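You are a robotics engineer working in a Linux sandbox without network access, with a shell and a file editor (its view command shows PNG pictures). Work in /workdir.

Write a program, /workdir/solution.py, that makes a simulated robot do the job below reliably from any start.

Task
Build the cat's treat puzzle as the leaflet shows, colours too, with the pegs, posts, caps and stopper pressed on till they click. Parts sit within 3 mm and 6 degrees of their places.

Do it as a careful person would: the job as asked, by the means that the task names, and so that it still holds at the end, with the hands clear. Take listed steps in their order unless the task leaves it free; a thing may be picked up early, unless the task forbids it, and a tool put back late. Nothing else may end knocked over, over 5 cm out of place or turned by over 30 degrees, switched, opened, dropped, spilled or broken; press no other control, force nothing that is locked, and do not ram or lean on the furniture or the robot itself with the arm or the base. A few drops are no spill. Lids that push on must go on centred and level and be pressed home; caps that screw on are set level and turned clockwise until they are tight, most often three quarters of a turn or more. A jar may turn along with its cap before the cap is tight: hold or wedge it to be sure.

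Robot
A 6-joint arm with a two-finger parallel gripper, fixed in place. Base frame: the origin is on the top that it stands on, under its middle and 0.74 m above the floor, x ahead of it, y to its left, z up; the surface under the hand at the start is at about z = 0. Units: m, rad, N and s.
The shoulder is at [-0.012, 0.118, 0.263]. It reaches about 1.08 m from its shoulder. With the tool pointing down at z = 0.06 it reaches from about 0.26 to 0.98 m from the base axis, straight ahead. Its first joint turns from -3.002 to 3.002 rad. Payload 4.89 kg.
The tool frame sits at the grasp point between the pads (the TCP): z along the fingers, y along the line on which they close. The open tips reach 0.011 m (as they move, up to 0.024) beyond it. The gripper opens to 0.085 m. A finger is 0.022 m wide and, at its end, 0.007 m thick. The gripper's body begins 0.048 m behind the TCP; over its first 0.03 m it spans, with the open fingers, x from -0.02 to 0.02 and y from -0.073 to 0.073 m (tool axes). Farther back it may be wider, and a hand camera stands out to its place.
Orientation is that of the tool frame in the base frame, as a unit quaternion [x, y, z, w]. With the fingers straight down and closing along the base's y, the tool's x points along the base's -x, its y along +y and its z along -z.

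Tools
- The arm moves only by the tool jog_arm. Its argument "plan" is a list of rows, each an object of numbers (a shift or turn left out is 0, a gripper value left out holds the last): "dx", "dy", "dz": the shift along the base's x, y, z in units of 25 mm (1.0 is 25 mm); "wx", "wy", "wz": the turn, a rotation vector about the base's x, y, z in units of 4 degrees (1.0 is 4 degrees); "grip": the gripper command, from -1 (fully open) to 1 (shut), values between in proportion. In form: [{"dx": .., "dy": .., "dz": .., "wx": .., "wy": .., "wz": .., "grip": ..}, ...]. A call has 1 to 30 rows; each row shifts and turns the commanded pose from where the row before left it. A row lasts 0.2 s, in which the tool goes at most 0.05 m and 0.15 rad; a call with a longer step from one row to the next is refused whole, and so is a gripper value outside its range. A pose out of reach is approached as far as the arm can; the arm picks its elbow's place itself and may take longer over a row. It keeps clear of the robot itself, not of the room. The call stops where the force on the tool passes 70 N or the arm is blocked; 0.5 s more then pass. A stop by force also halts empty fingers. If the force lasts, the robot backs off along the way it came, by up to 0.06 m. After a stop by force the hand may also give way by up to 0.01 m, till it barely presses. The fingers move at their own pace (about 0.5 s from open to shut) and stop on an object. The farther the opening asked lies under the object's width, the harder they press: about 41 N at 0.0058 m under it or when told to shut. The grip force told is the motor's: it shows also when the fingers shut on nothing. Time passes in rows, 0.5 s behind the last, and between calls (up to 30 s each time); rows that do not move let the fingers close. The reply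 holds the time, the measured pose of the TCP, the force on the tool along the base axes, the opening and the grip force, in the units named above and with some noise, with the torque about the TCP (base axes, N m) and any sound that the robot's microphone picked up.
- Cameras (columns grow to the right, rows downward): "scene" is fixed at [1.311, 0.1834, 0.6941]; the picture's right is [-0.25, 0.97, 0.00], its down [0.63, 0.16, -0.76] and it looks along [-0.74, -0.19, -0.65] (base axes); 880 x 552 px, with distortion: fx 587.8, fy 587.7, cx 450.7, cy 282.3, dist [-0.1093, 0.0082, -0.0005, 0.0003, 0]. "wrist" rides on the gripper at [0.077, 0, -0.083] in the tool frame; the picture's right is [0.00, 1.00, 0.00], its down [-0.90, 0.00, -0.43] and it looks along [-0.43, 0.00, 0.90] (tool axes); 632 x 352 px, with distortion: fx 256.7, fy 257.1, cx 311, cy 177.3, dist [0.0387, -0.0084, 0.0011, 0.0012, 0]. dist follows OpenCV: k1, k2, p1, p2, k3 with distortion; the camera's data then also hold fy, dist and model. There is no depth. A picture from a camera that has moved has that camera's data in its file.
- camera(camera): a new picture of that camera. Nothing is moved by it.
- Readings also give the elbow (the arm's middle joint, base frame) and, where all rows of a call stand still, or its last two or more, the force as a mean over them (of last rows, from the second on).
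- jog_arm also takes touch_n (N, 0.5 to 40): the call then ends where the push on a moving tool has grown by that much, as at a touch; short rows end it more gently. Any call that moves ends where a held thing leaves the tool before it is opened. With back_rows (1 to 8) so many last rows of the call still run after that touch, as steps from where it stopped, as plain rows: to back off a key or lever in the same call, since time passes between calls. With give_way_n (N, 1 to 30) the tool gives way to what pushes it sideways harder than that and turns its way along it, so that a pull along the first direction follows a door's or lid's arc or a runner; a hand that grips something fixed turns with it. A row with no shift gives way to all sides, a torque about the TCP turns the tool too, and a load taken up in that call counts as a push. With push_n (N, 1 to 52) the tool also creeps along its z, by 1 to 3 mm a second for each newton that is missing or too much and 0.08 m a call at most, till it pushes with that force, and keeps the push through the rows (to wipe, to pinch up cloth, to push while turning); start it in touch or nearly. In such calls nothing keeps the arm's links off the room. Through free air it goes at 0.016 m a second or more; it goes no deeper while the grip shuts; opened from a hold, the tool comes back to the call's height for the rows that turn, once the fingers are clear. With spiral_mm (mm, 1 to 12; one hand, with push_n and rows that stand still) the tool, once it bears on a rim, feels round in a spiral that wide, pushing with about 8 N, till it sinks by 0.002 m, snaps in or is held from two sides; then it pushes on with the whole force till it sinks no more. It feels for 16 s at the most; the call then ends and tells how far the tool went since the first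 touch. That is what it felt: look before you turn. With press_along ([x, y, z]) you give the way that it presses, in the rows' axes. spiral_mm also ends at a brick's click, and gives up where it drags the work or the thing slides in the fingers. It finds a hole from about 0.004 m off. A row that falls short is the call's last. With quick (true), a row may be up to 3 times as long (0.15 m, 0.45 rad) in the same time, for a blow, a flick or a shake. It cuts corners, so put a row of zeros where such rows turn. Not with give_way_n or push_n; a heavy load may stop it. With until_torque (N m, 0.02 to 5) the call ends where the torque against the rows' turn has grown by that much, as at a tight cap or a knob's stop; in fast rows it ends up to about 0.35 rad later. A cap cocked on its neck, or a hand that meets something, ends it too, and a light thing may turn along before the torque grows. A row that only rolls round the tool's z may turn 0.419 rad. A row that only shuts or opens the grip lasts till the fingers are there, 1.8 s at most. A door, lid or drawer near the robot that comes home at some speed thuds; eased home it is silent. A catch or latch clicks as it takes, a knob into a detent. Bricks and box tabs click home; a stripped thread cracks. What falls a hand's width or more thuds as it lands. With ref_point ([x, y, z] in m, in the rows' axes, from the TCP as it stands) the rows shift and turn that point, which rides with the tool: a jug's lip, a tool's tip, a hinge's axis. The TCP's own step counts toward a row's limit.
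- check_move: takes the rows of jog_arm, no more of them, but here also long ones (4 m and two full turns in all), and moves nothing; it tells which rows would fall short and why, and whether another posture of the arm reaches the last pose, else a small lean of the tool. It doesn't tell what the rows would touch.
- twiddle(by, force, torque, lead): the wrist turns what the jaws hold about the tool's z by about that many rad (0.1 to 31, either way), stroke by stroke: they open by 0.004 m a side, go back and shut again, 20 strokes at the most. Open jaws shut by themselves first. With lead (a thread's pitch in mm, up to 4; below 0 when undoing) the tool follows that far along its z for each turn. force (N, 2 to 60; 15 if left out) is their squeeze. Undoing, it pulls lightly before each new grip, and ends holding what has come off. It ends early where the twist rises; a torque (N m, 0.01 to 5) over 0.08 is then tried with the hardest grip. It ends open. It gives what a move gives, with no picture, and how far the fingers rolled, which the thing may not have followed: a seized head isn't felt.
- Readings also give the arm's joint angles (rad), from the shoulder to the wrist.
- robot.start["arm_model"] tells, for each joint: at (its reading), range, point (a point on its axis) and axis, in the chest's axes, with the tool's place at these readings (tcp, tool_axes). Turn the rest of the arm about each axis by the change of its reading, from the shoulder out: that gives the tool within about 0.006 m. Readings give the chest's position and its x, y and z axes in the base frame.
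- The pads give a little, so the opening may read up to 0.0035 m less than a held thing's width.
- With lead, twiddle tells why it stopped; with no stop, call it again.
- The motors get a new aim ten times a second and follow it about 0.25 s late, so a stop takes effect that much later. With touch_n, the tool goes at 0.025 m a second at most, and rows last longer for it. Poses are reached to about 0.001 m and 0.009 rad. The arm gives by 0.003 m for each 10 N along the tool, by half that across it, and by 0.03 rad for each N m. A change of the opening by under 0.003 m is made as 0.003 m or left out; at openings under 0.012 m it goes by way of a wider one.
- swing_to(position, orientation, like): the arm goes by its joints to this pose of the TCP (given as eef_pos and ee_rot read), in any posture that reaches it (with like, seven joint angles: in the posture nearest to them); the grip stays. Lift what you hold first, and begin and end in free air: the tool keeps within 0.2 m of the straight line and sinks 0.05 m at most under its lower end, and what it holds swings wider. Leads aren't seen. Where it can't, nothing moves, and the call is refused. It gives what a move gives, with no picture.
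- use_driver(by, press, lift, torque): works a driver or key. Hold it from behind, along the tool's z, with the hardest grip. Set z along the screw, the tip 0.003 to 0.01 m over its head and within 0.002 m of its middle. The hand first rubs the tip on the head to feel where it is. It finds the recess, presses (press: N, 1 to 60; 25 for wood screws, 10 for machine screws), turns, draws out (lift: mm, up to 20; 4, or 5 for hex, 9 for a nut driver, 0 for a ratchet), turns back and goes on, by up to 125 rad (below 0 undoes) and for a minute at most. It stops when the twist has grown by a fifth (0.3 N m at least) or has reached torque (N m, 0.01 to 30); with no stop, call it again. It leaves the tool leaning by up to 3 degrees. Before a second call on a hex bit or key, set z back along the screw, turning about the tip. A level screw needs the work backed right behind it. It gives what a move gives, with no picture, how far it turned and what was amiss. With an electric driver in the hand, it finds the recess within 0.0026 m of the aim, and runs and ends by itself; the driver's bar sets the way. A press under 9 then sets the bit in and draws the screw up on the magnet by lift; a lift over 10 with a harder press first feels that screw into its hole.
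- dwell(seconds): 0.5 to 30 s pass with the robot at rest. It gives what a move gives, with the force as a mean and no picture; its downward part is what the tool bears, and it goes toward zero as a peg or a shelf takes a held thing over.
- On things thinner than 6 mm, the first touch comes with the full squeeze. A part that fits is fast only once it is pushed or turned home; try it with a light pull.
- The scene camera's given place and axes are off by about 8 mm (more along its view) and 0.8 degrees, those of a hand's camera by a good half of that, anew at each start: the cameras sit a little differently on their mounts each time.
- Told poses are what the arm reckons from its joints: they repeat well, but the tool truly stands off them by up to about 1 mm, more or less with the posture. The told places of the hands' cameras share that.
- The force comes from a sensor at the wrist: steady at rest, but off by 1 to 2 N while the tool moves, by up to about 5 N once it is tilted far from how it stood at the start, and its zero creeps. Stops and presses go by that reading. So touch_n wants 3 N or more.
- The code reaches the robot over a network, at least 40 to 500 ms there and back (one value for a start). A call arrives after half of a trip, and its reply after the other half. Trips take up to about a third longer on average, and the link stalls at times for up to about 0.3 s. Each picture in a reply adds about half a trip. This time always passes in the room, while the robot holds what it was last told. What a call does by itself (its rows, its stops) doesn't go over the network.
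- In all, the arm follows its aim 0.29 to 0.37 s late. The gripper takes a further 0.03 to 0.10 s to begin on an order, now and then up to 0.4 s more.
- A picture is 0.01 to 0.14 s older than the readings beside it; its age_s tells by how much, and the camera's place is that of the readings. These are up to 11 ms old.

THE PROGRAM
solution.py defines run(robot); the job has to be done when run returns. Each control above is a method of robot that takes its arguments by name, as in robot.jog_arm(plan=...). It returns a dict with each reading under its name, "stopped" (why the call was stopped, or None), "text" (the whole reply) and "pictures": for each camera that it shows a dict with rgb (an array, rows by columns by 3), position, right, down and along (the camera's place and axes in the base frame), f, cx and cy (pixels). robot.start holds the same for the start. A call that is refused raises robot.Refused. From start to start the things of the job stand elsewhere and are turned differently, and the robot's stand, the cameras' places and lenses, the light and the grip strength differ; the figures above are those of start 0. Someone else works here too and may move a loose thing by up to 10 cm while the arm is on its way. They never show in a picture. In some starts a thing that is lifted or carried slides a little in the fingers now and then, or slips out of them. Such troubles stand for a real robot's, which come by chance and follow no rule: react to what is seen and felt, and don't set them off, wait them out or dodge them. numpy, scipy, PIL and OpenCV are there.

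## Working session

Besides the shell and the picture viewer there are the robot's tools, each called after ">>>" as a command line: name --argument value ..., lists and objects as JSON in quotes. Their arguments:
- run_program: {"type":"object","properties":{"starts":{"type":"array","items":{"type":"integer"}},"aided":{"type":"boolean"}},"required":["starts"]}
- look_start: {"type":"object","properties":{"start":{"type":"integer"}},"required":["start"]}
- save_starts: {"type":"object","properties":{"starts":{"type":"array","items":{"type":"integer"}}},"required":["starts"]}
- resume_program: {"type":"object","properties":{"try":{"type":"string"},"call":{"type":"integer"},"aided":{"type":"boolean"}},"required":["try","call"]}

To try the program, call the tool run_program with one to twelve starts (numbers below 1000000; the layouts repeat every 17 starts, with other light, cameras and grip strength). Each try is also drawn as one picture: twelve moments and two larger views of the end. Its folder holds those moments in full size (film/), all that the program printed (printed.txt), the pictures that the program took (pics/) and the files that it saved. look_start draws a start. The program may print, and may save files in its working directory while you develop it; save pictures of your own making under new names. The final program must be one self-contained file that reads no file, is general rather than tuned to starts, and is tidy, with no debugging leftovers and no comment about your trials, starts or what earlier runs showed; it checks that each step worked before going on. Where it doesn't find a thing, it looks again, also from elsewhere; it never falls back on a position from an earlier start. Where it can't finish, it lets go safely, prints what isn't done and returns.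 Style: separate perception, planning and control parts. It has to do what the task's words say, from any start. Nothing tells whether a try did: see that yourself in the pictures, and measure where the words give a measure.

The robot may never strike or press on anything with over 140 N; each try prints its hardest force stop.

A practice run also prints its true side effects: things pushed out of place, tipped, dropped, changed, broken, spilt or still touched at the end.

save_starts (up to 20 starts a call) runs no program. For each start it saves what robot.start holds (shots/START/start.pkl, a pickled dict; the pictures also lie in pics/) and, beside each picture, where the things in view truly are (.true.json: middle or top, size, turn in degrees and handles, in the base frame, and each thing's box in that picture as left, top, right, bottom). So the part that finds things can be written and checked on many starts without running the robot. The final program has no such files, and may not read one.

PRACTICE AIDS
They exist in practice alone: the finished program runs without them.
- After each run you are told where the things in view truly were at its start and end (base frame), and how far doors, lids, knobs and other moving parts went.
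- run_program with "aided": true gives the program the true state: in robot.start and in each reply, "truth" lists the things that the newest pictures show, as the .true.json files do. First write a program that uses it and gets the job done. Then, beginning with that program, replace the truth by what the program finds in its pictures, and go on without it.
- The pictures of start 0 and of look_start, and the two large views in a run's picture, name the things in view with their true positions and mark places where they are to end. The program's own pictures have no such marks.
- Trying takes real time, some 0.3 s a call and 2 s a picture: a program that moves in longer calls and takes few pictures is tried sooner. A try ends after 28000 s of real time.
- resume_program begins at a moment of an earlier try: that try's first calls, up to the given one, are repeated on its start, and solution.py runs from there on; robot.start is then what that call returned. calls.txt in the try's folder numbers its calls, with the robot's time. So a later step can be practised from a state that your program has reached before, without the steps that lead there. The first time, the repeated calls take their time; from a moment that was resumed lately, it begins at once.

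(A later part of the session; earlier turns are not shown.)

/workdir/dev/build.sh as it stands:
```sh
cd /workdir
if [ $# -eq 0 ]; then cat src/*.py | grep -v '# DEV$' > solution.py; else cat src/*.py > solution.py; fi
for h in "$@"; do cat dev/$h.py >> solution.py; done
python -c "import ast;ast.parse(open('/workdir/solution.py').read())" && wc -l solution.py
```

View /workdir/dev/z.png

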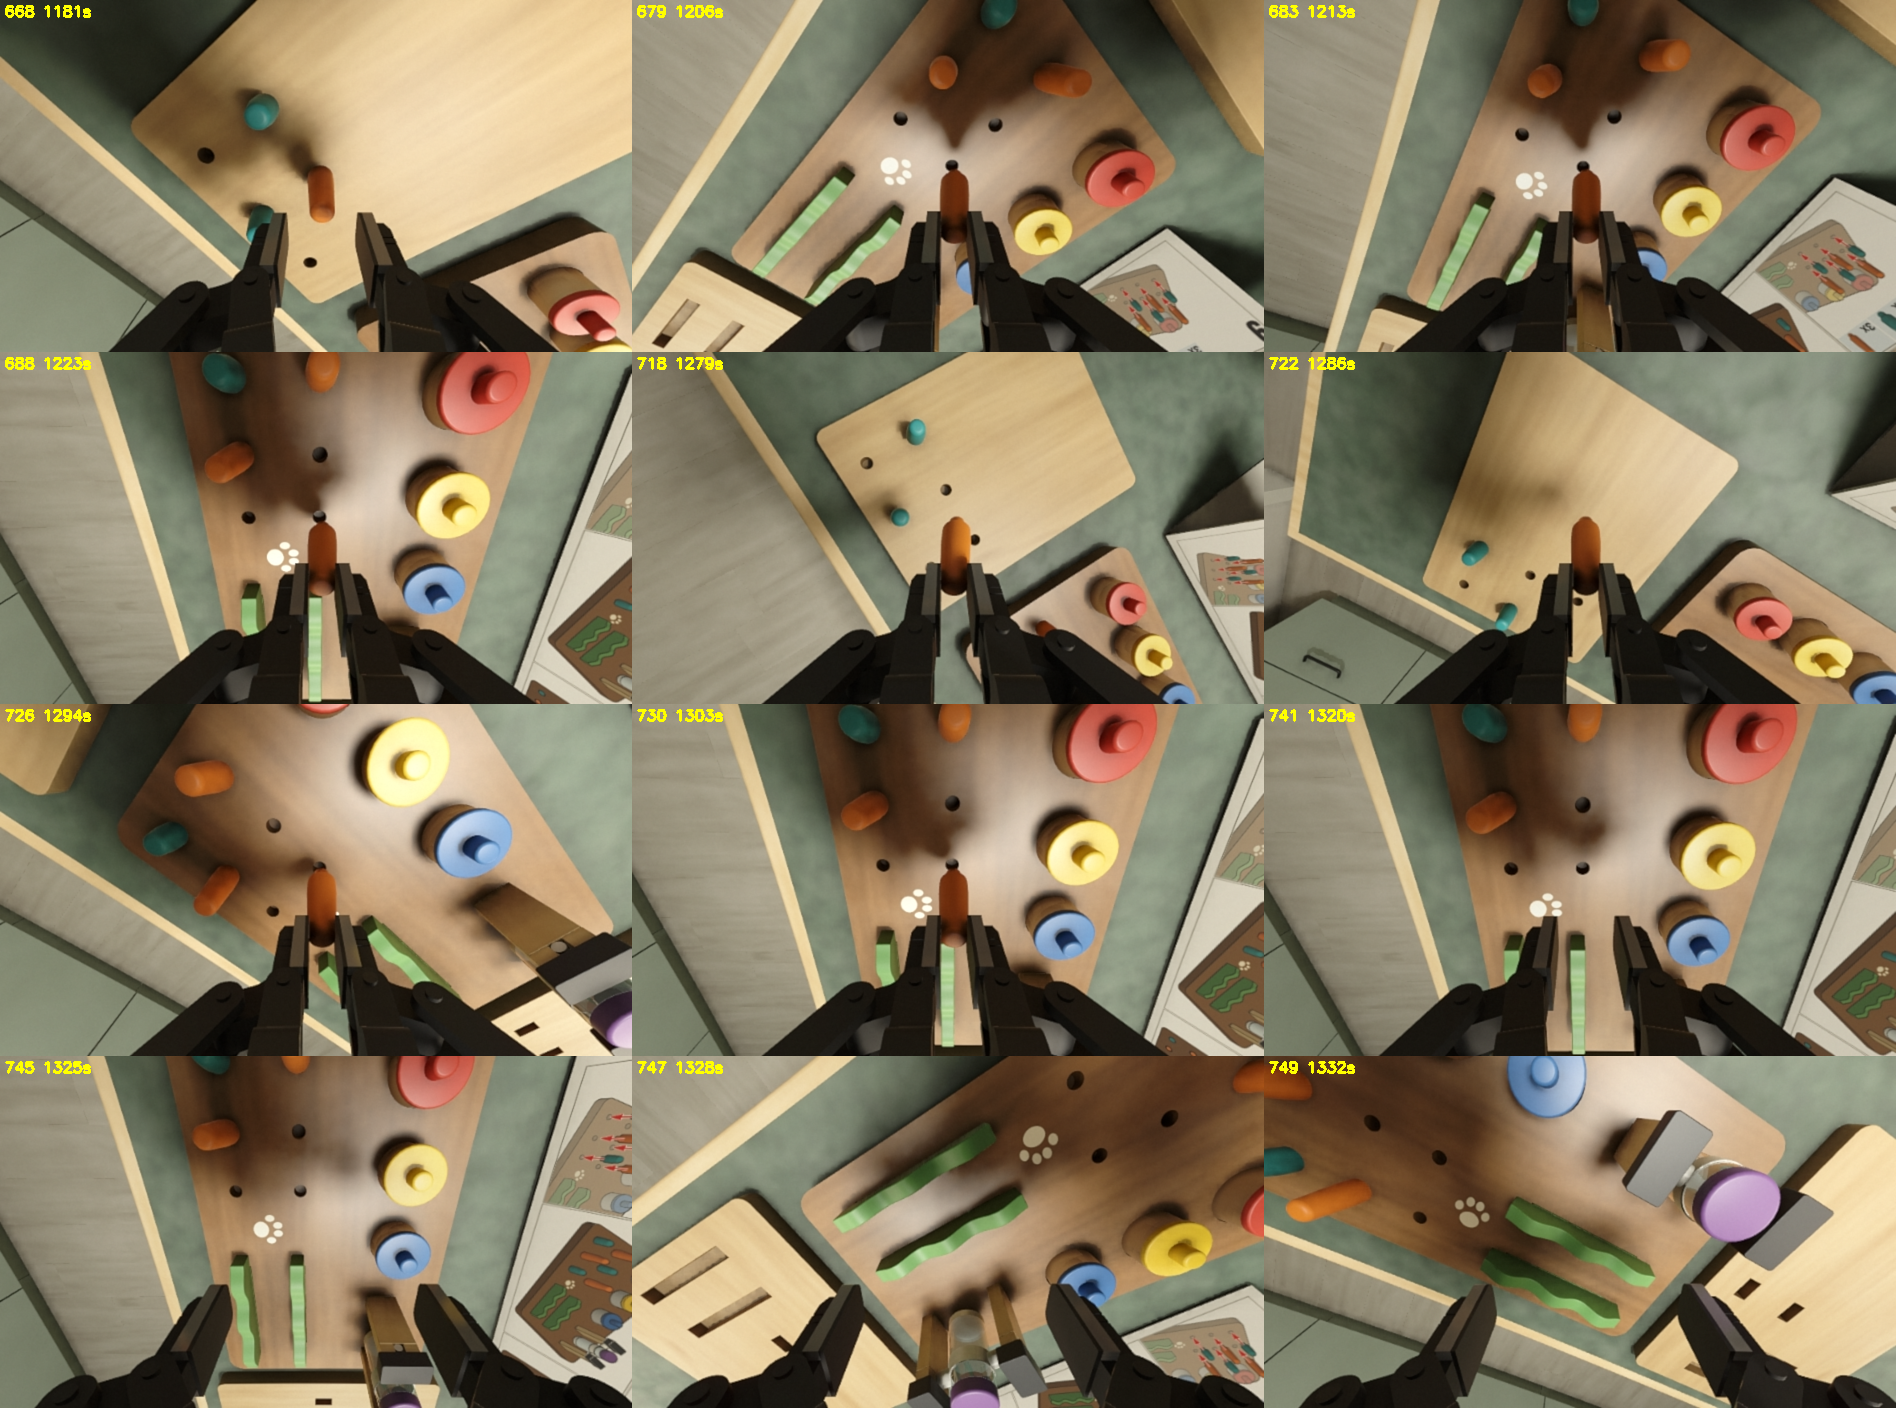

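```bash
cd /workdir && sh dev/build.sh hook
```

```text
2940 solution.py
```

>>> run_program --starts '[510,513,518,515]'

```text
start 510: the program ran to its end; ended at 1250 s after 691 calls; force stops 0; side effects: none; picture: runs/029_start510/film.png
truly, at the start (base frame, m): cat puzzle board middle [0.608, -0.071, 0.011], turned 45.0 degrees; treat cup middle [0.307, -0.33, 0.035], turned 46.0 degrees; red cup cover middle [0.261, -0.158, 0.013], turned 115.0 degrees; treat cup middle [0.346, -0.285, 0.035], turned 145.0 degrees; yellow cup cover middle [0.382, -0.088, 0.013], turned -140.0 degrees; treat cup middle [0.414, -0.208, 0.035], turned -72.0 degrees; blue cup cover middle [0.212, -0.21, 0.013], turned -176.0 degrees; wavy fence middle [0.902, 0.071, 0.026], turned 45.0 degrees; wavy fence middle [0.866, 0.107, 0.026], turned 45.0 degrees; treat tube middle [0.866, 0.209, 0.05], turned 31.0 degrees; tall peg middle [0.544, -0.36, 0.008], turned -70.0 degrees; short peg middle [0.369, -0.371, 0.026], turned 46.0 degrees; tall peg middle [0.41, -0.327, 0.036], turned 46.0 degrees; short peg middle [0.449, -0.365, 0.026], turned 46.0 degrees; tall peg middle [0.452, -0.284, 0.036], turned 46.0 degrees; short peg middle [0.491, -0.321, 0.026], turned 46.0 degrees
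truly, at the end (base frame, m): cat puzzle board middle [0.607, -0.073, 0.011], turned 46.0 degrees; treat cup middle [0.565, -0.027, 0.027], turned -162.0 degrees; red cup cover middle [0.473, -0.122, 0.05], turned -179.0 degrees; treat cup middle [0.518, -0.075, 0.027], turned -138.0 degrees; yellow cup cover middle [0.518, -0.075, 0.05], turned -104.0 degrees; treat cup middle [0.473, -0.122, 0.027], turned -40.0 degrees; blue cup cover middle [0.565, -0.027, 0.05], turned 132.0 degrees; wavy fence middle [0.679, -0.036, 0.03], turned 46.0 degrees; wavy fence middle [0.717, -0.071, 0.03], turned 46.0 degrees; treat tube middle [0.64, 0.041, 0.069], turned 46.0 degrees; tall peg middle [0.526, -0.187, 0.04], turned 0.0 degrees; short peg middle [0.629, -0.159, 0.03], turned 59.0 degrees; tall peg middle [0.59, -0.121, 0.04], turned 39.0 degrees; short peg middle [0.558, -0.154, 0.03], turned 76.0 degrees; tall peg middle [0.597, -0.192, 0.04], turned 67.0 degrees; short peg middle [0.565, -0.225, 0.03], turned 23.0 degrees
the puzzle is built
leaflet 43 mm 2 deg
calls 691 real 1404s waited 1260s began 10:50:01

start 513: the program ran to its end; ended at 1593 s after 837 calls; force stops 0; side effects: none; picture: runs/029_start513/film.png
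truly, at the start (base frame, m): cat puzzle board middle [0.492, -0.448, 0.011], turned 1.0 degrees; treat cup middle [0.103, -0.441, 0.035], turned 4.0 degrees; red cup cover middle [0.172, -0.277, 0.013], turned 83.0 degrees; treat cup middle [0.169, -0.527, 0.035], turned 36.0 degrees; yellow cup cover middle [0.245, -0.377, 0.031], turned 0.0 degrees; treat cup middle [0.245, -0.46, 0.035], turned 0.0 degrees; blue cup cover middle [0.078, -0.609, 0.031], turned 98.0 degrees; wavy fence middle [0.796, -0.602, 0.026], turned 1.0 degrees; wavy fence middle [0.795, -0.552, 0.026], turned 1.0 degrees; treat tube middle [0.848, -0.484, 0.05], turned 1.0 degrees; tall peg middle [0.283, -0.628, 0.008], turned -53.0 degrees; short peg middle [0.112, -0.533, 0.026], turned 0.0 degrees; tall peg middle [0.186, -0.637, 0.008], turned -80.0 degrees; short peg middle [0.09, -0.318, 0.009], turned -115.0 degrees; tall peg middle [0.232, -0.533, 0.036], turned 0.0 degrees; short peg middle [0.232, -0.587, 0.026], turned 0.0 degrees
truly, at the end (base frame, m): cat puzzle board middle [0.493, -0.448, 0.011], turned 1.0 degrees; treat cup middle [0.497, -0.386, 0.027], turned 33.0 degrees; red cup cover middle [0.363, -0.387, 0.05], turned 79.0 degrees; treat cup middle [0.43, -0.387, 0.027], turned 104.0 degrees; yellow cup cover middle [0.431, -0.387, 0.05], turned 45.0 degrees; treat cup middle [0.364, -0.388, 0.027], turned 11.0 degrees; blue cup cover middle [0.496, -0.386, 0.05], turned -146.0 degrees; wavy fence middle [0.57, -0.473, 0.03], turned 1.0 degrees; wavy fence middle [0.571, -0.525, 0.03], turned 1.0 degrees; treat tube middle [0.598, -0.391, 0.069], turned 1.0 degrees; tall peg middle [0.401, -0.525, 0.04], turned 151.0 degrees; short peg middle [0.401,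 -0.471, 0.03], turned 12.0 degrees; tall peg middle [0.355, -0.472, 0.04], turned 1.0 degrees; short peg middle [0.447, -0.525, 0.03], turned -89.0 degrees; tall peg middle [0.447, -0.47, 0.04], turned -14.0 degrees; short peg middle [0.356, -0.525, 0.03], turned 38.0 degrees
truly, parts that move: pizza box right front ear turns from 90 (shut) to 0 (open) degrees: -0 at the start, -0 to -0 on the way, -0 at the end
the puzzle is built
leaflet 1 mm 0 deg
calls 837 real 1721s waited 1571s began 10:50:01

start 518: the program ran to its end; ended at 1933 s after 960 calls; force stops 0; side effects: none; picture: runs/029_start518/film.png
truly, at the start (base frame, m): cat puzzle board middle [0.435, -0.477, 0.011], turned 0.0 degrees; treat cup middle [0.076, -0.422, 0.035], turned -5.0 degrees; red cup cover middle [0.131, -0.289, 0.013], turned 94.0 degrees; treat cup middle [0.118, -0.489, 0.035], turned -26.0 degrees; yellow cup cover middle [0.182, -0.357, 0.031], turned -48.0 degrees; treat cup middle [0.203, -0.48, 0.035], turned -110.0 degrees; blue cup cover middle [0.07, -0.337, 0.031], turned 1.0 degrees; wavy fence middle [0.759, -0.598, 0.026], turned 0.0 degrees; wavy fence middle [0.759, -0.548, 0.026], turned 0.0 degrees; treat tube middle [0.859, -0.483, 0.05], turned 136.0 degrees; tall peg middle [0.062, -0.587, 0.036], turned 0.0 degrees; short peg middle [0.062, -0.533, 0.026], turned 0.0 degrees; tall peg middle [0.222, -0.636, 0.008], turned -124.0 degrees; short peg middle [0.122, -0.587, 0.026], turned 0.0 degrees; tall peg middle [0.182, -0.533, 0.036], turned 0.0 degrees; short peg middle [0.156, -0.633, 0.009], turned 175.0 degrees
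truly, at the end (base frame, m): cat puzzle board middle [0.435, -0.477, 0.011], turned 0.0 degrees; treat cup middle [0.372, -0.415, 0.027], turned 29.0 degrees; red cup cover middle [0.307, -0.414, 0.05], turned 159.0 degrees; treat cup middle [0.439, -0.415, 0.027], turned -43.0 degrees; yellow cup cover middle [0.373, -0.415, 0.05], turned -58.0 degrees; treat cup middle [0.307, -0.415, 0.027], turned -115.0 degrees; blue cup cover middle [0.439, -0.416, 0.05], turned 5.0 degrees; wavy fence middle [0.513, -0.556, 0.03], turned 0.0 degrees; wavy fence middle [0.513, -0.503, 0.03], turned 0.0 degrees; treat tube middle [0.539, -0.421, 0.069], turned 180.0 degrees; tall peg middle [0.389, -0.499, 0.04], turned -15.0 degrees; short peg middle [0.297, -0.553, 0.03], turned 14.0 degrees; tall peg middle [0.342, -0.553, 0.04], turned 148.0 degrees; short peg middle [0.389, -0.553, 0.03], turned 49.0 degrees; tall peg middle [0.297, -0.499, 0.04], turned 20.0 degrees; short peg middle [0.343, -0.499, 0.03], turned 74.0 degrees
the puzzle is built
leaflet 1 mm 0 deg
calls 960 real 2026s waited 1824s began 10:50:01

start 515: the program ran to its end; ended at 1674 s after 866 calls; force stops 0; side effects: none; picture: runs/029_start515/film.png
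truly, at the start (base frame, m): cat puzzle board middle [0.502, -0.423, 0.011], turned 86.0 degrees; treat cup middle [0.44, -0.803, 0.035], turned 148.0 degrees; red cup cover middle [0.335, -0.747, 0.031], turned 11.0 degrees; treat cup middle [0.449, -0.74, 0.035], turned 89.0 degrees; yellow cup cover middle [0.335, -0.673, 0.031], turned 180.0 degrees; treat cup middle [0.467, -0.662, 0.035], turned -50.0 degrees; blue cup cover middle [0.365, -0.812, 0.031], turned 89.0 degrees; wavy fence middle [0.598, -0.102, 0.026], turned 92.0 degrees; wavy fence middle [0.548, -0.104, 0.026], turned 92.0 degrees; treat tube middle [0.481, -0.026, 0.05], turned 175.0 degrees; tall peg middle [0.638, -0.828, 0.008], turned -39.0 degrees; short peg middle [0.521, -0.801, 0.026], turned 89.0 degrees; tall peg middle [0.522, -0.741, 0.036], turned 89.0 degrees; short peg middle [0.643, -0.644, 0.009], turned -69.0 degrees; tall peg middle [0.523, -0.681, 0.036], turned 89.0 degrees; short peg middle [0.577, -0.682, 0.026], turned 89.0 degrees
truly, at the end (base frame, m): cat puzzle board middle [0.499, -0.42, 0.011], turned 87.0 degrees; treat cup middle [0.437, -0.413, 0.027], turned 159.0 degrees; red cup cover middle [0.43, -0.545, 0.05], turned 22.0 degrees; treat cup middle [0.433, -0.479, 0.027], turned 87.0 degrees; yellow cup cover middle [0.433, -0.479, 0.05], turned -174.0 degrees; treat cup middle [0.43, -0.545, 0.027], turned -38.0 degrees; blue cup cover middle [0.436, -0.413, 0.05], turned 151.0 degrees; wavy fence middle [0.53, -0.345, 0.03], turned 87.0 degrees; wavy fence middle [0.581, -0.347, 0.03], turned 87.0 degrees; treat tube middle [0.448, -0.311, 0.069], turned -93.0 degrees; tall peg middle [0.518, -0.468, 0.042], turned -153.0 degrees; short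 peg middle [0.572, -0.471, 0.03], turned 130.0 degrees; tall peg middle [0.569, -0.517, 0.04], turned 113.0 degrees; short peg middle [0.515, -0.514, 0.03], turned -93.0 degrees; tall peg middle [0.513, -0.56, 0.04], turned 107.0 degrees; short peg middle [0.566, -0.563, 0.03], turned 108.0 degrees
the puzzle is built
leaflet 3 mm 0 deg
calls 866 real 1801s waited 1634s began 10:50:01
```

```bash
cd /workdir && sh dev/build.sh >/dev/null; grep -n -A400 "take tall peg\|take short peg" runs/029_start515/trace.txt | grep -v "track\|refit\|carry\|hover" | cut -d- -f2- | cut -c1-170 | head -120
```

```text
643.93    9.02]
[509]    pick w 40.0 open 56 cost 5.9 lean 0 to None
[514]       grip 40.0 [ 0.08 -0.12  0.38] [-0.03  0.47  0.52]
[529]    park [ 374.98 -680.1    26.95] tilt 90 cost 8.2 lean 0
[531]       load 0.7 [-0.11  0.07 -0.42] | swung 0.74 [-0.8   0.07  0.47] -24.0 69
[533]       down [-0.29  0.27  0.79] [-0.2 -0.7  0.8]
680.89   26.64]
[549]    pick w 18 open 34 cost 7.0 lean 50 to (-138, -76, 10)
[553]       grip 16.8 [-0.07 -0.08 -0.03] [-0.17  1.2   0.28]
[555]       bump stopped in row 5: the held thing left the tool; the commanded pose is now the measured one [ 1.   0.5 -0.3]
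[557] the short peg has slipped out
[557] setback: the hand is empty
[568]    hunt short peg [ 0.41 -0.66  0.  ] [(0.78, array([ 416.12, -647.39,   26.75]), 90)]
646.64   27.03]
[584]    pick w 18 open 34 cost 7.0 lean 40 to (-46, -76, 10)
[591]       grip 16.4 [-0.14 -0.43  0.77] [-0.32 -0.5   0.74]
[598]    seat (-92, -22, 10) cost 2.0 lean 50
[600]       load 0.42 [ 0.16 -0.09 -0.05] | swung 0.43 [ 0.03 -0.09 -0.01] 0.5 40
[601]       aim error [-0.54  0.11] [-0.14 -0.03 -0.14]
[603]       touch 5.6 [-0.4 -0.3  0.6] False
[604]       push 15 0.9 [-1.21  2.02 13.02] True
680.28   35.84]
[620]    pick w 18 open 34 cost 0.1 lean 0 to (-138, -22, 10)
[624]       grip 16.4 [0.01 0.24 0.29] [ 0.54  0.76 -0.47]
[626]    seat (-138, -22, 10) cost 0.0 lean 0
[627]       load 0.65 [ 0.17 -0.12  0.8 ] | swung 0.64 [ 0.16 -0.11  0.76] -0.1 72
[627]       aim error [ 0.3  -0.59] [-0.16 -0.06  0.09]
[629]       touch 1.3 [ 0.7 -0.2 -5.1] False
[630]       push 15 -0.5 [-2.    4.33 12.97] True
681.35   25.88]
[647]    pick w 18 open 34 cost 1.0 lean 0 to (-138, -76, 10)
[653]       grip 18.1 [ 0.12 -0.07 -0.21] [-0.01 -0.44  0.2 ]
[655]    seat (-138, -76, 10) cost 0.0 lean 0
[656]       load 0.46 [ 0.08 -0.11  0.31] | swung 0.47 [ 0.15 -0.16  0.73] -0.6 61
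[656]       aim error [-0.58  0.44] [0.08 0.03 0.07]
[658]       touch 3.4 [ 0.1 -0.4  0.4] False
[659]       push 15 -0.5 [-2.18  1.16 12.17] True
740.66   35.87]
[676]    pick w 18 open 34 cost 0.1 lean 0 to (-92, -76, 10)
[680]       grip 16.8 [-0.01 -0.26  0.23] [-0.07  0.23  0.41]
[683]    seat (-92, -76, 10) cost 0.1 lean 0
[684]       load 0.65 [ 0.17 -0.12  0.82] | swung 0.65 [ 0.18 -0.13  0.85] 0.2 74
[684]       aim error [-0.07  0.56] [ 0.12 -0.13  0.16]
[686]       touch 3.2 [-0.4 -0.4  0.5] False
[687]       push 15 -1.3 [-2.21  0.16 12.72] True
800.57   25.72]
[701]       no way: False
[701]       no way: False
[701]       no way: False
[701]       no way: False
[703]    pick w 18 open 34 cost 1.8 lean 5 to (-46, -76, 10)
[710]       grip 17.6 [0.01 0.18 0.88] [ 0.34 -0.29  0.65]
[714]    seat (-46, -76, 10) cost 0.5 lean 5
[716]       load 0.61 [ 0.18 -0.07  0.74] | swung 0.57 [ 0.18 -0.07  0.69] -0.5 60
[716]       aim error [0.39 0.47] [0.14 0.09 0.18]
[718]       touch 3.1 [ 0.1 -0.7 -0.1] False
[719]       push 15 -1.0 [-3.48  3.43 12.64] True
[734]    hunt tall peg [ 0.5  -0.42  0.  ] []
[742]    hunt tall peg [ 0.51 -0.16  0.  ] []
[751]    hunt tall peg [ 0.48 -0.68  0.  ] []
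[760]    hunt tall peg [ 0.76 -0.43  0.  ] []
[769]    hunt tall peg [ 0.25 -0.15  0.  ] []
[777]    hunt tall peg [0.53 0.1  0.  ] []
[783]    hunt tall peg [ 0.74 -0.69  0.  ] [(0.75, array([ 638.09, -827.25,    8.8 ]), 93)]
826.7     8.78]
[802]    pick w 60.0 open 76 cost 8.5 lean 30 to None
[807]       grip 60.1 [0.07 0.14 1.42] [ 0.2  -0.56  0.09]
[816]    park [ 452.63 -799.96   26.8 ] tilt 90 cost 7.6 lean 0
[818]       load 0.66 [-0.04 -0.    0.05] | swung 0.71 [-1.12  0.06  1.44] -12.0 85
[820]       down [-0.23  0.06  0.85] [ 0.1 -0.1  1.2]
798.42   26.61]
[835]    pick w 18 open 34 cost 8.0 lean 33 to (-46, -22, 10)
[839]       grip 15.5 [0.24 0.08 0.19] [-0.89  0.6  -0.36]
[846]    seat (-46, -22, 10) cost 1.8 lean 60
[848]       load 0.59 [ 1.02 -0.12  0.58] | swung 0.58 [ 1.02 -0.12  0.57] -0.8 78
[849]       aim error [-0.52  0.21] [ 0.17 -0.22 -0.01]
[851]       touch 0.2 [ 0.4  0.5 -6.5] True
[863]       verify yellow cover 4 0.71 354 [ 0.04 -0.83  0.37] 5.9
[863]       verify red cover 3 0.82 273 [ 0.3  -0.61 -0.5 ] 1.7
[863]       verify blue cover 4 0.78 355 [-0.71 -0.41 -0.21] 6.0
[863]       verify fence 4 0.88 520 [ 1.   -0.03 -0.96] 1.3
[863]       verify fence 4 0.86 424 [ 0.73 -0.48 -1.03] 0.5
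[864] the puzzle is built
[866]    leaflet 0 0.49 [ 260.83 -436.89    0.57] 83.74610592037597
```

```bash
cd /workdir && export OMP_NUM_THREADS=1; cat dev/lib.py; grep -n -A32 "^def fit_load" src/*.py | cut -d- -f3- ; grep -n -A14 "^def centred" src/*.py | cut -d- -f3-; grep -n -A40 "^class View" src/20_vision.py | cut -d- -f2-; cat runs/028_start510/pics/002_scene.json | head -c 600
```

```text
import glob,pickle,json,sys,time,os
for _f in sorted(glob.glob('/workdir/src/*.py')): exec(compile(open(_f).read(),_f,'exec'))
np.set_printoptions(suppress=True,linewidth=160,precision=2)
def draw(view,things,k=1,others=()):
    im=cv2.resize(view.rgb[:,:,::-1],None,fx=k,fy=k,interpolation=cv2.INTER_CUBIC)
    for t in things:
        P,tg,w=t.shape.visible_edges(to_local(t.pose,view.eye));P,uv,n=projected(view,t.pose,P,tg)
        if not len(P): continue
        ok=view.unhidden(P,[o for o in others if o is not t])
        for q,ww in zip(uv[ok],w[ok]): cv2.circle(im,(int((q[0]+.5)*k),int((q[1]+.5)*k)),0 if k<2 else 1,(255,0,255) if ww==1 else (255,255,0),-1)
    return im
def grid(ims,cols,out='/workdir/dev/z.png'):
    h=max(i.shape[0] for i in ims);w=max(i.shape[1] for i in ims)
    ims=[np.pad(i,((0,h-i.shape[0]),(0,w-i.shape[1]),(0,0))) for i in ims]
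    while len(ims)%cols: ims.append(np.zeros_like(ims[0]))
    cv2.imwrite(out,np.vstack([np.hstack(ims[i:i+cols]) for i in range(0,len(ims),cols)]))
def label(im,s):
    im=np.ascontiguousarray(im);cv2.putText(im,str(s),(3,13),0,0.45,(0,0,0),3);cv2.putText(im,str(s),(3,13),0,0.45,(255,255,255),1);return im
def truth(s): return json.load(open(f'/workdir/shots/{s%17}/pics/000_scene.true.json'))['things']
def load_log(path):
    out=[]
    for p in sorted(glob.glob(path+'/log*.pkl')) if os.path.isdir(path) else [path]:
        with open(p,'rb') as f:
            while True:
                try: out.append(pickle.load(f))
                except Exception: break
    return out
def decoded(reply):
    return {**reply,'pictures':{c:{**p,'rgb':cv2.imdecode(p['rgb'],1)} for c,p in reply['pictures'].items()}}
class EndOfLog(BaseException): pass
class Replay:
    class Refused(Exception): pass
    def __init__(s,path,until=None): s.log=load_log(path)[:until]; s.start=decoded(s.log[0][2]); s.count=0
    def __getattr__(s,name):
        def call(**a):
            s.count+=1
            if s.count>=len(s.log) or s.log[s.count][0]!=name: raise EndOfLog(f'{s.count} {name}')
            r=s.log[s.count][2]
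            if isinstance(r,str): raise s.Refused(r)
            return decoded(r)
        return call
def rundir(n): return glob.glob(f'/workdir/runs/{int(n):03d}_*')[0]
NAMES={'treat cup':CUP,'red cup cover':COVERS['red'],'yellow cup cover':COVERS['yellow'],'blue cup cover':COVERS['blue'],'wavy fence':FENCE,'treat tube':TUBE,'tall peg':PEGS['orange'],'short peg':PEGS['teal'],'forked post':POST,'tube stopper':STOPPER,'post cap':CAP}
def log_views(L,cam,which='wrist'):
    out=[];r0=L[0][2]
    for i,(n,a,r) in enumerate(L):
        if isinstance(r,str): continue
        if 'eef_pos' in r: r0=r
        if n=='camera' and which in r['pictures']:
            T=pose(r0['eef_pos'],Rotation.from_quat(r0['ee_rot']).as_matrix())
            v=View(decoded(r)['pictures'][which],cam,*((T,round(r0['width'],4)) if which=='wrist' else ()));v.call=i;v.truth=r.get('truth');out.append(v)
    return out
def merged_truth(L):
    out=[]
    for n,a,r in L:
        for t in (r.get('truth') or []) if isinstance(r,dict) else []:
            if not any(o['name']==t['name'] and np.linalg.norm(np.subtract(o['centre'],t['centre']))<.004 for o in out): out.append(t)
    return out
def load_set(run):
    L=load_log(run);cam=Camera();cam.mount,P=pickle.load(open(run+'/set.pkl','rb'));cam.calibrated=True
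    return log_views(L,cam),[Thing(s,p) for s,p in zip((BOARD,LEAFLET,TRAY,TRAY),P)],[t for t in merged_truth(L) if t['name'] in NAMES]
def crops(p,V,others=(),text='',n=4,size=200,dots=True):
    out=[]
    for v in views_of(p.centre,V,n):
        c=v.project(p.centre);h=max(p.shape.radius*1.4,.03)*v.K[0,0]/to_local(v.pose,p.centre)[2];k=size/2/h
        M=np.array([[k,0,size/2-k*c[0]],[0,k,size/2-k*c[1]]]);im=cv2.warpAffine(v.rgb[:,:,::-1].copy(),M,(size,size),flags=cv2.INTER_CUBIC)
        P,tg,w=p.shape.visible_edges(to_local(p.pose,v.eye));P,uv,_=projected(v,p.pose,P,tg);ok=v.unhidden(P,others)
        for q,ww in zip(uv[ok]@M[:,:2].T+M[:,2],w[ok]):
            if dots: cv2.circle(im,(int(round(q[0])),int(round(q[1]))),1,(255,0,255) if ww==1 else (255,255,0),-1)
        out.append(im)
    out+=[np.zeros((size,size,3),np.uint8)]*(n-len(out));out[0]=label(out[0],text);return out
src/30_finding.py:239:def fit_load(load, view):
    """The part between the pads (a Thing in the tool frame) as a view shows it, also if it has slid or swung.

    One view does not tell how far off the part is, so a slide is taken to go downward as far as the view allows."""
    shape, start, line = load.shape, view.tool @ load.pose, view.tool[:3, 1]
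    across, down = unit(np.cross(line, apply(start, shape.centre) - view.eye)), line * line[2] - Z
    slide = unit(across + 6 * down * (down @ across))
    axes = np.c_[slide, line, np.cross(slide, line)]
    pivot = to_local(start, apply(view.tool, Z * (tip_reach(view.opening) - 6 * MM)))
    shifts = np.outer(np.arange(-20, 21) * MM, slide)

    def best_of(turns, prior):
        poses = [nudged(start, np.r_[0, 0, 0, line * turn * DEG], pivot) for turn in turns]
        guesses = [start] + [T for _, T in peaks(sweep(shape, poses, shifts, [view], 2.5), poses, shifts, 3, 0.003)]
        return max((fit(shape, T, [view], prior, shaded=True) for T in guesses),
                   key=lambda t: t.score - 8 * np.linalg.norm(t.centre - apply(start, shape.centre)))

    slid = best_of([0], stiffness((2, 0.15, 0.15), (0.1, 0.4, 0.1), axes))
    swung = best_of(range(-40, 41, 4), stiffness((2, 0.15, 0.15), (0.1, 5, 0.1), axes))
    print("      load", round(slid.score, 2), to_local(view.tool, slid.centre) * 1e3 - load.centre * 1e3, "| swung", round(swung.score, 2), to_local(view.tool, swung.centre) * 1e3 - load.centre * 1e3, round(rotvec(swung.pose[:3, :3] @ start[:3, :3].T) @ line / DEG, 1), round(slid.seen))  # DEV
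    best = swung if swung.score > 1.35 * slid.score + 0.1 else slid
    return Thing(shape, inverse(view.tool) @ best.pose, best.score)


def free_spots(table, tray, views, count=3):
    """Spots on a tray that look plain and have room round them, the best first."""
    for view in views:
        view.disregard([], [table.board, *table.trays])
    spots = apply(tray.pose, lattice(TRAY.high * (-1, -1, 1) + (0.045, 0.045, 0), TRAY.high - (0.045, 0.045, 0), 0.01))
    around = spots[:, None] + square_grid(0.014, 0.014)
    busy = np.mean([sample(v.activity, v.project(around), outside=UNSEEN).mean(axis=1) for v in views], axis=0)
    room = np.min([t.distance(spots + 0.02 * Z) for t in table.parts] + [np.full(len(spots), 0.1)], axis=0)
    cost, chosen = busy + ramp(room, 0.1, 0.03), []
src/50_grasps.py:385:def centred(load, pinch):
    """A part's pose in the tool frame once the pads have drawn it into their middle."""
    middle = (np.array(pinch.low) + pinch.high) / 2 * MM
    R = swing(load.pose[:3, :3] @ pinch.line, Y) @ load.pose[:3, :3]
    return pose(apply(load.pose, middle) * (1, 0, 1) - R @ middle, R)
28:class View:
    """An undistorted picture with the pose of its camera, and for the wrist camera that of the hand."""

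    def __init__(self, picture, camera, tool=None, opening=None):
        self.camera, self.tool, self.opening = camera, tool, opening
        self.K = np.array([[picture["f"], 0, picture["cx"]], [0, picture.get("fy", picture["f"]), picture["cy"]], [0, 0, 1]])
        rgb = np.ascontiguousarray(picture["rgb"][..., :3])
        self.height, self.width = rgb.shape[:2]
        lens = np.asarray(picture.get("dist", np.zeros(5)), float)
        u, v = cv2.initUndistortRectifyMap(self.K, lens, None, self.K, (self.width, self.height), cv2.CV_32FC1)
        self.rgb = cv2.remap(rgb, u, v, cv2.INTER_CUBIC, borderMode=cv2.BORDER_REPLICATE)
        self.framed = ((u > 2) & (v > 2) & (u < self.width - 3) & (v < self.height - 3)).astype(np.uint8)
        axes = np.c_[picture["right"], picture["down"], picture["along"]]
        self.told = pose(picture["position"], Rotation.from_matrix(axes).as_matrix())
        self.explained = np.zeros((2, self.height, self.width), np.uint8)
        self.cache = {}

    def cached(self, key, make, variant=None):
        """What make gives; of several variants only the latest is kept, to save memory."""
        if key not in self.cache or self.cache[key][0] != variant:
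            self.cache[key] = variant, make()
        return self.cache[key][1]

    @property
    def pose(self):
        return self.told @ self.camera.mount

    @property
    def eye(self):
        return self.pose[:3, 3]

    def project(self, points):
        h = to_local(self.pose, points) @ self.K.T
        return h[..., :2] / np.maximum(h[..., 2:], 1e-3)

    def shows(self, points):
        """Whether points fall in the picture and beside the hand."""
        return sample(self.open_area, self.project(points)[None], cv2.INTER_NEAREST)[0] > 0

    @property
    def open_area(self):
{"position": [0.3493, -0.6632, 0.8508], "right": [0.9323, -0.3617, 0.0], "down": [-0.2898, -0.7469, -0.5984], "along": [0.2165, 0.5579, -0.8012], "f": 626.6, "cx": 450.7, "cy": 282.3, "fy": 626.5, "dist": [-0.1093, 0.0082, -0.0005, 0.0003, 0], "model": "radial", "age_s": 0.106}
```

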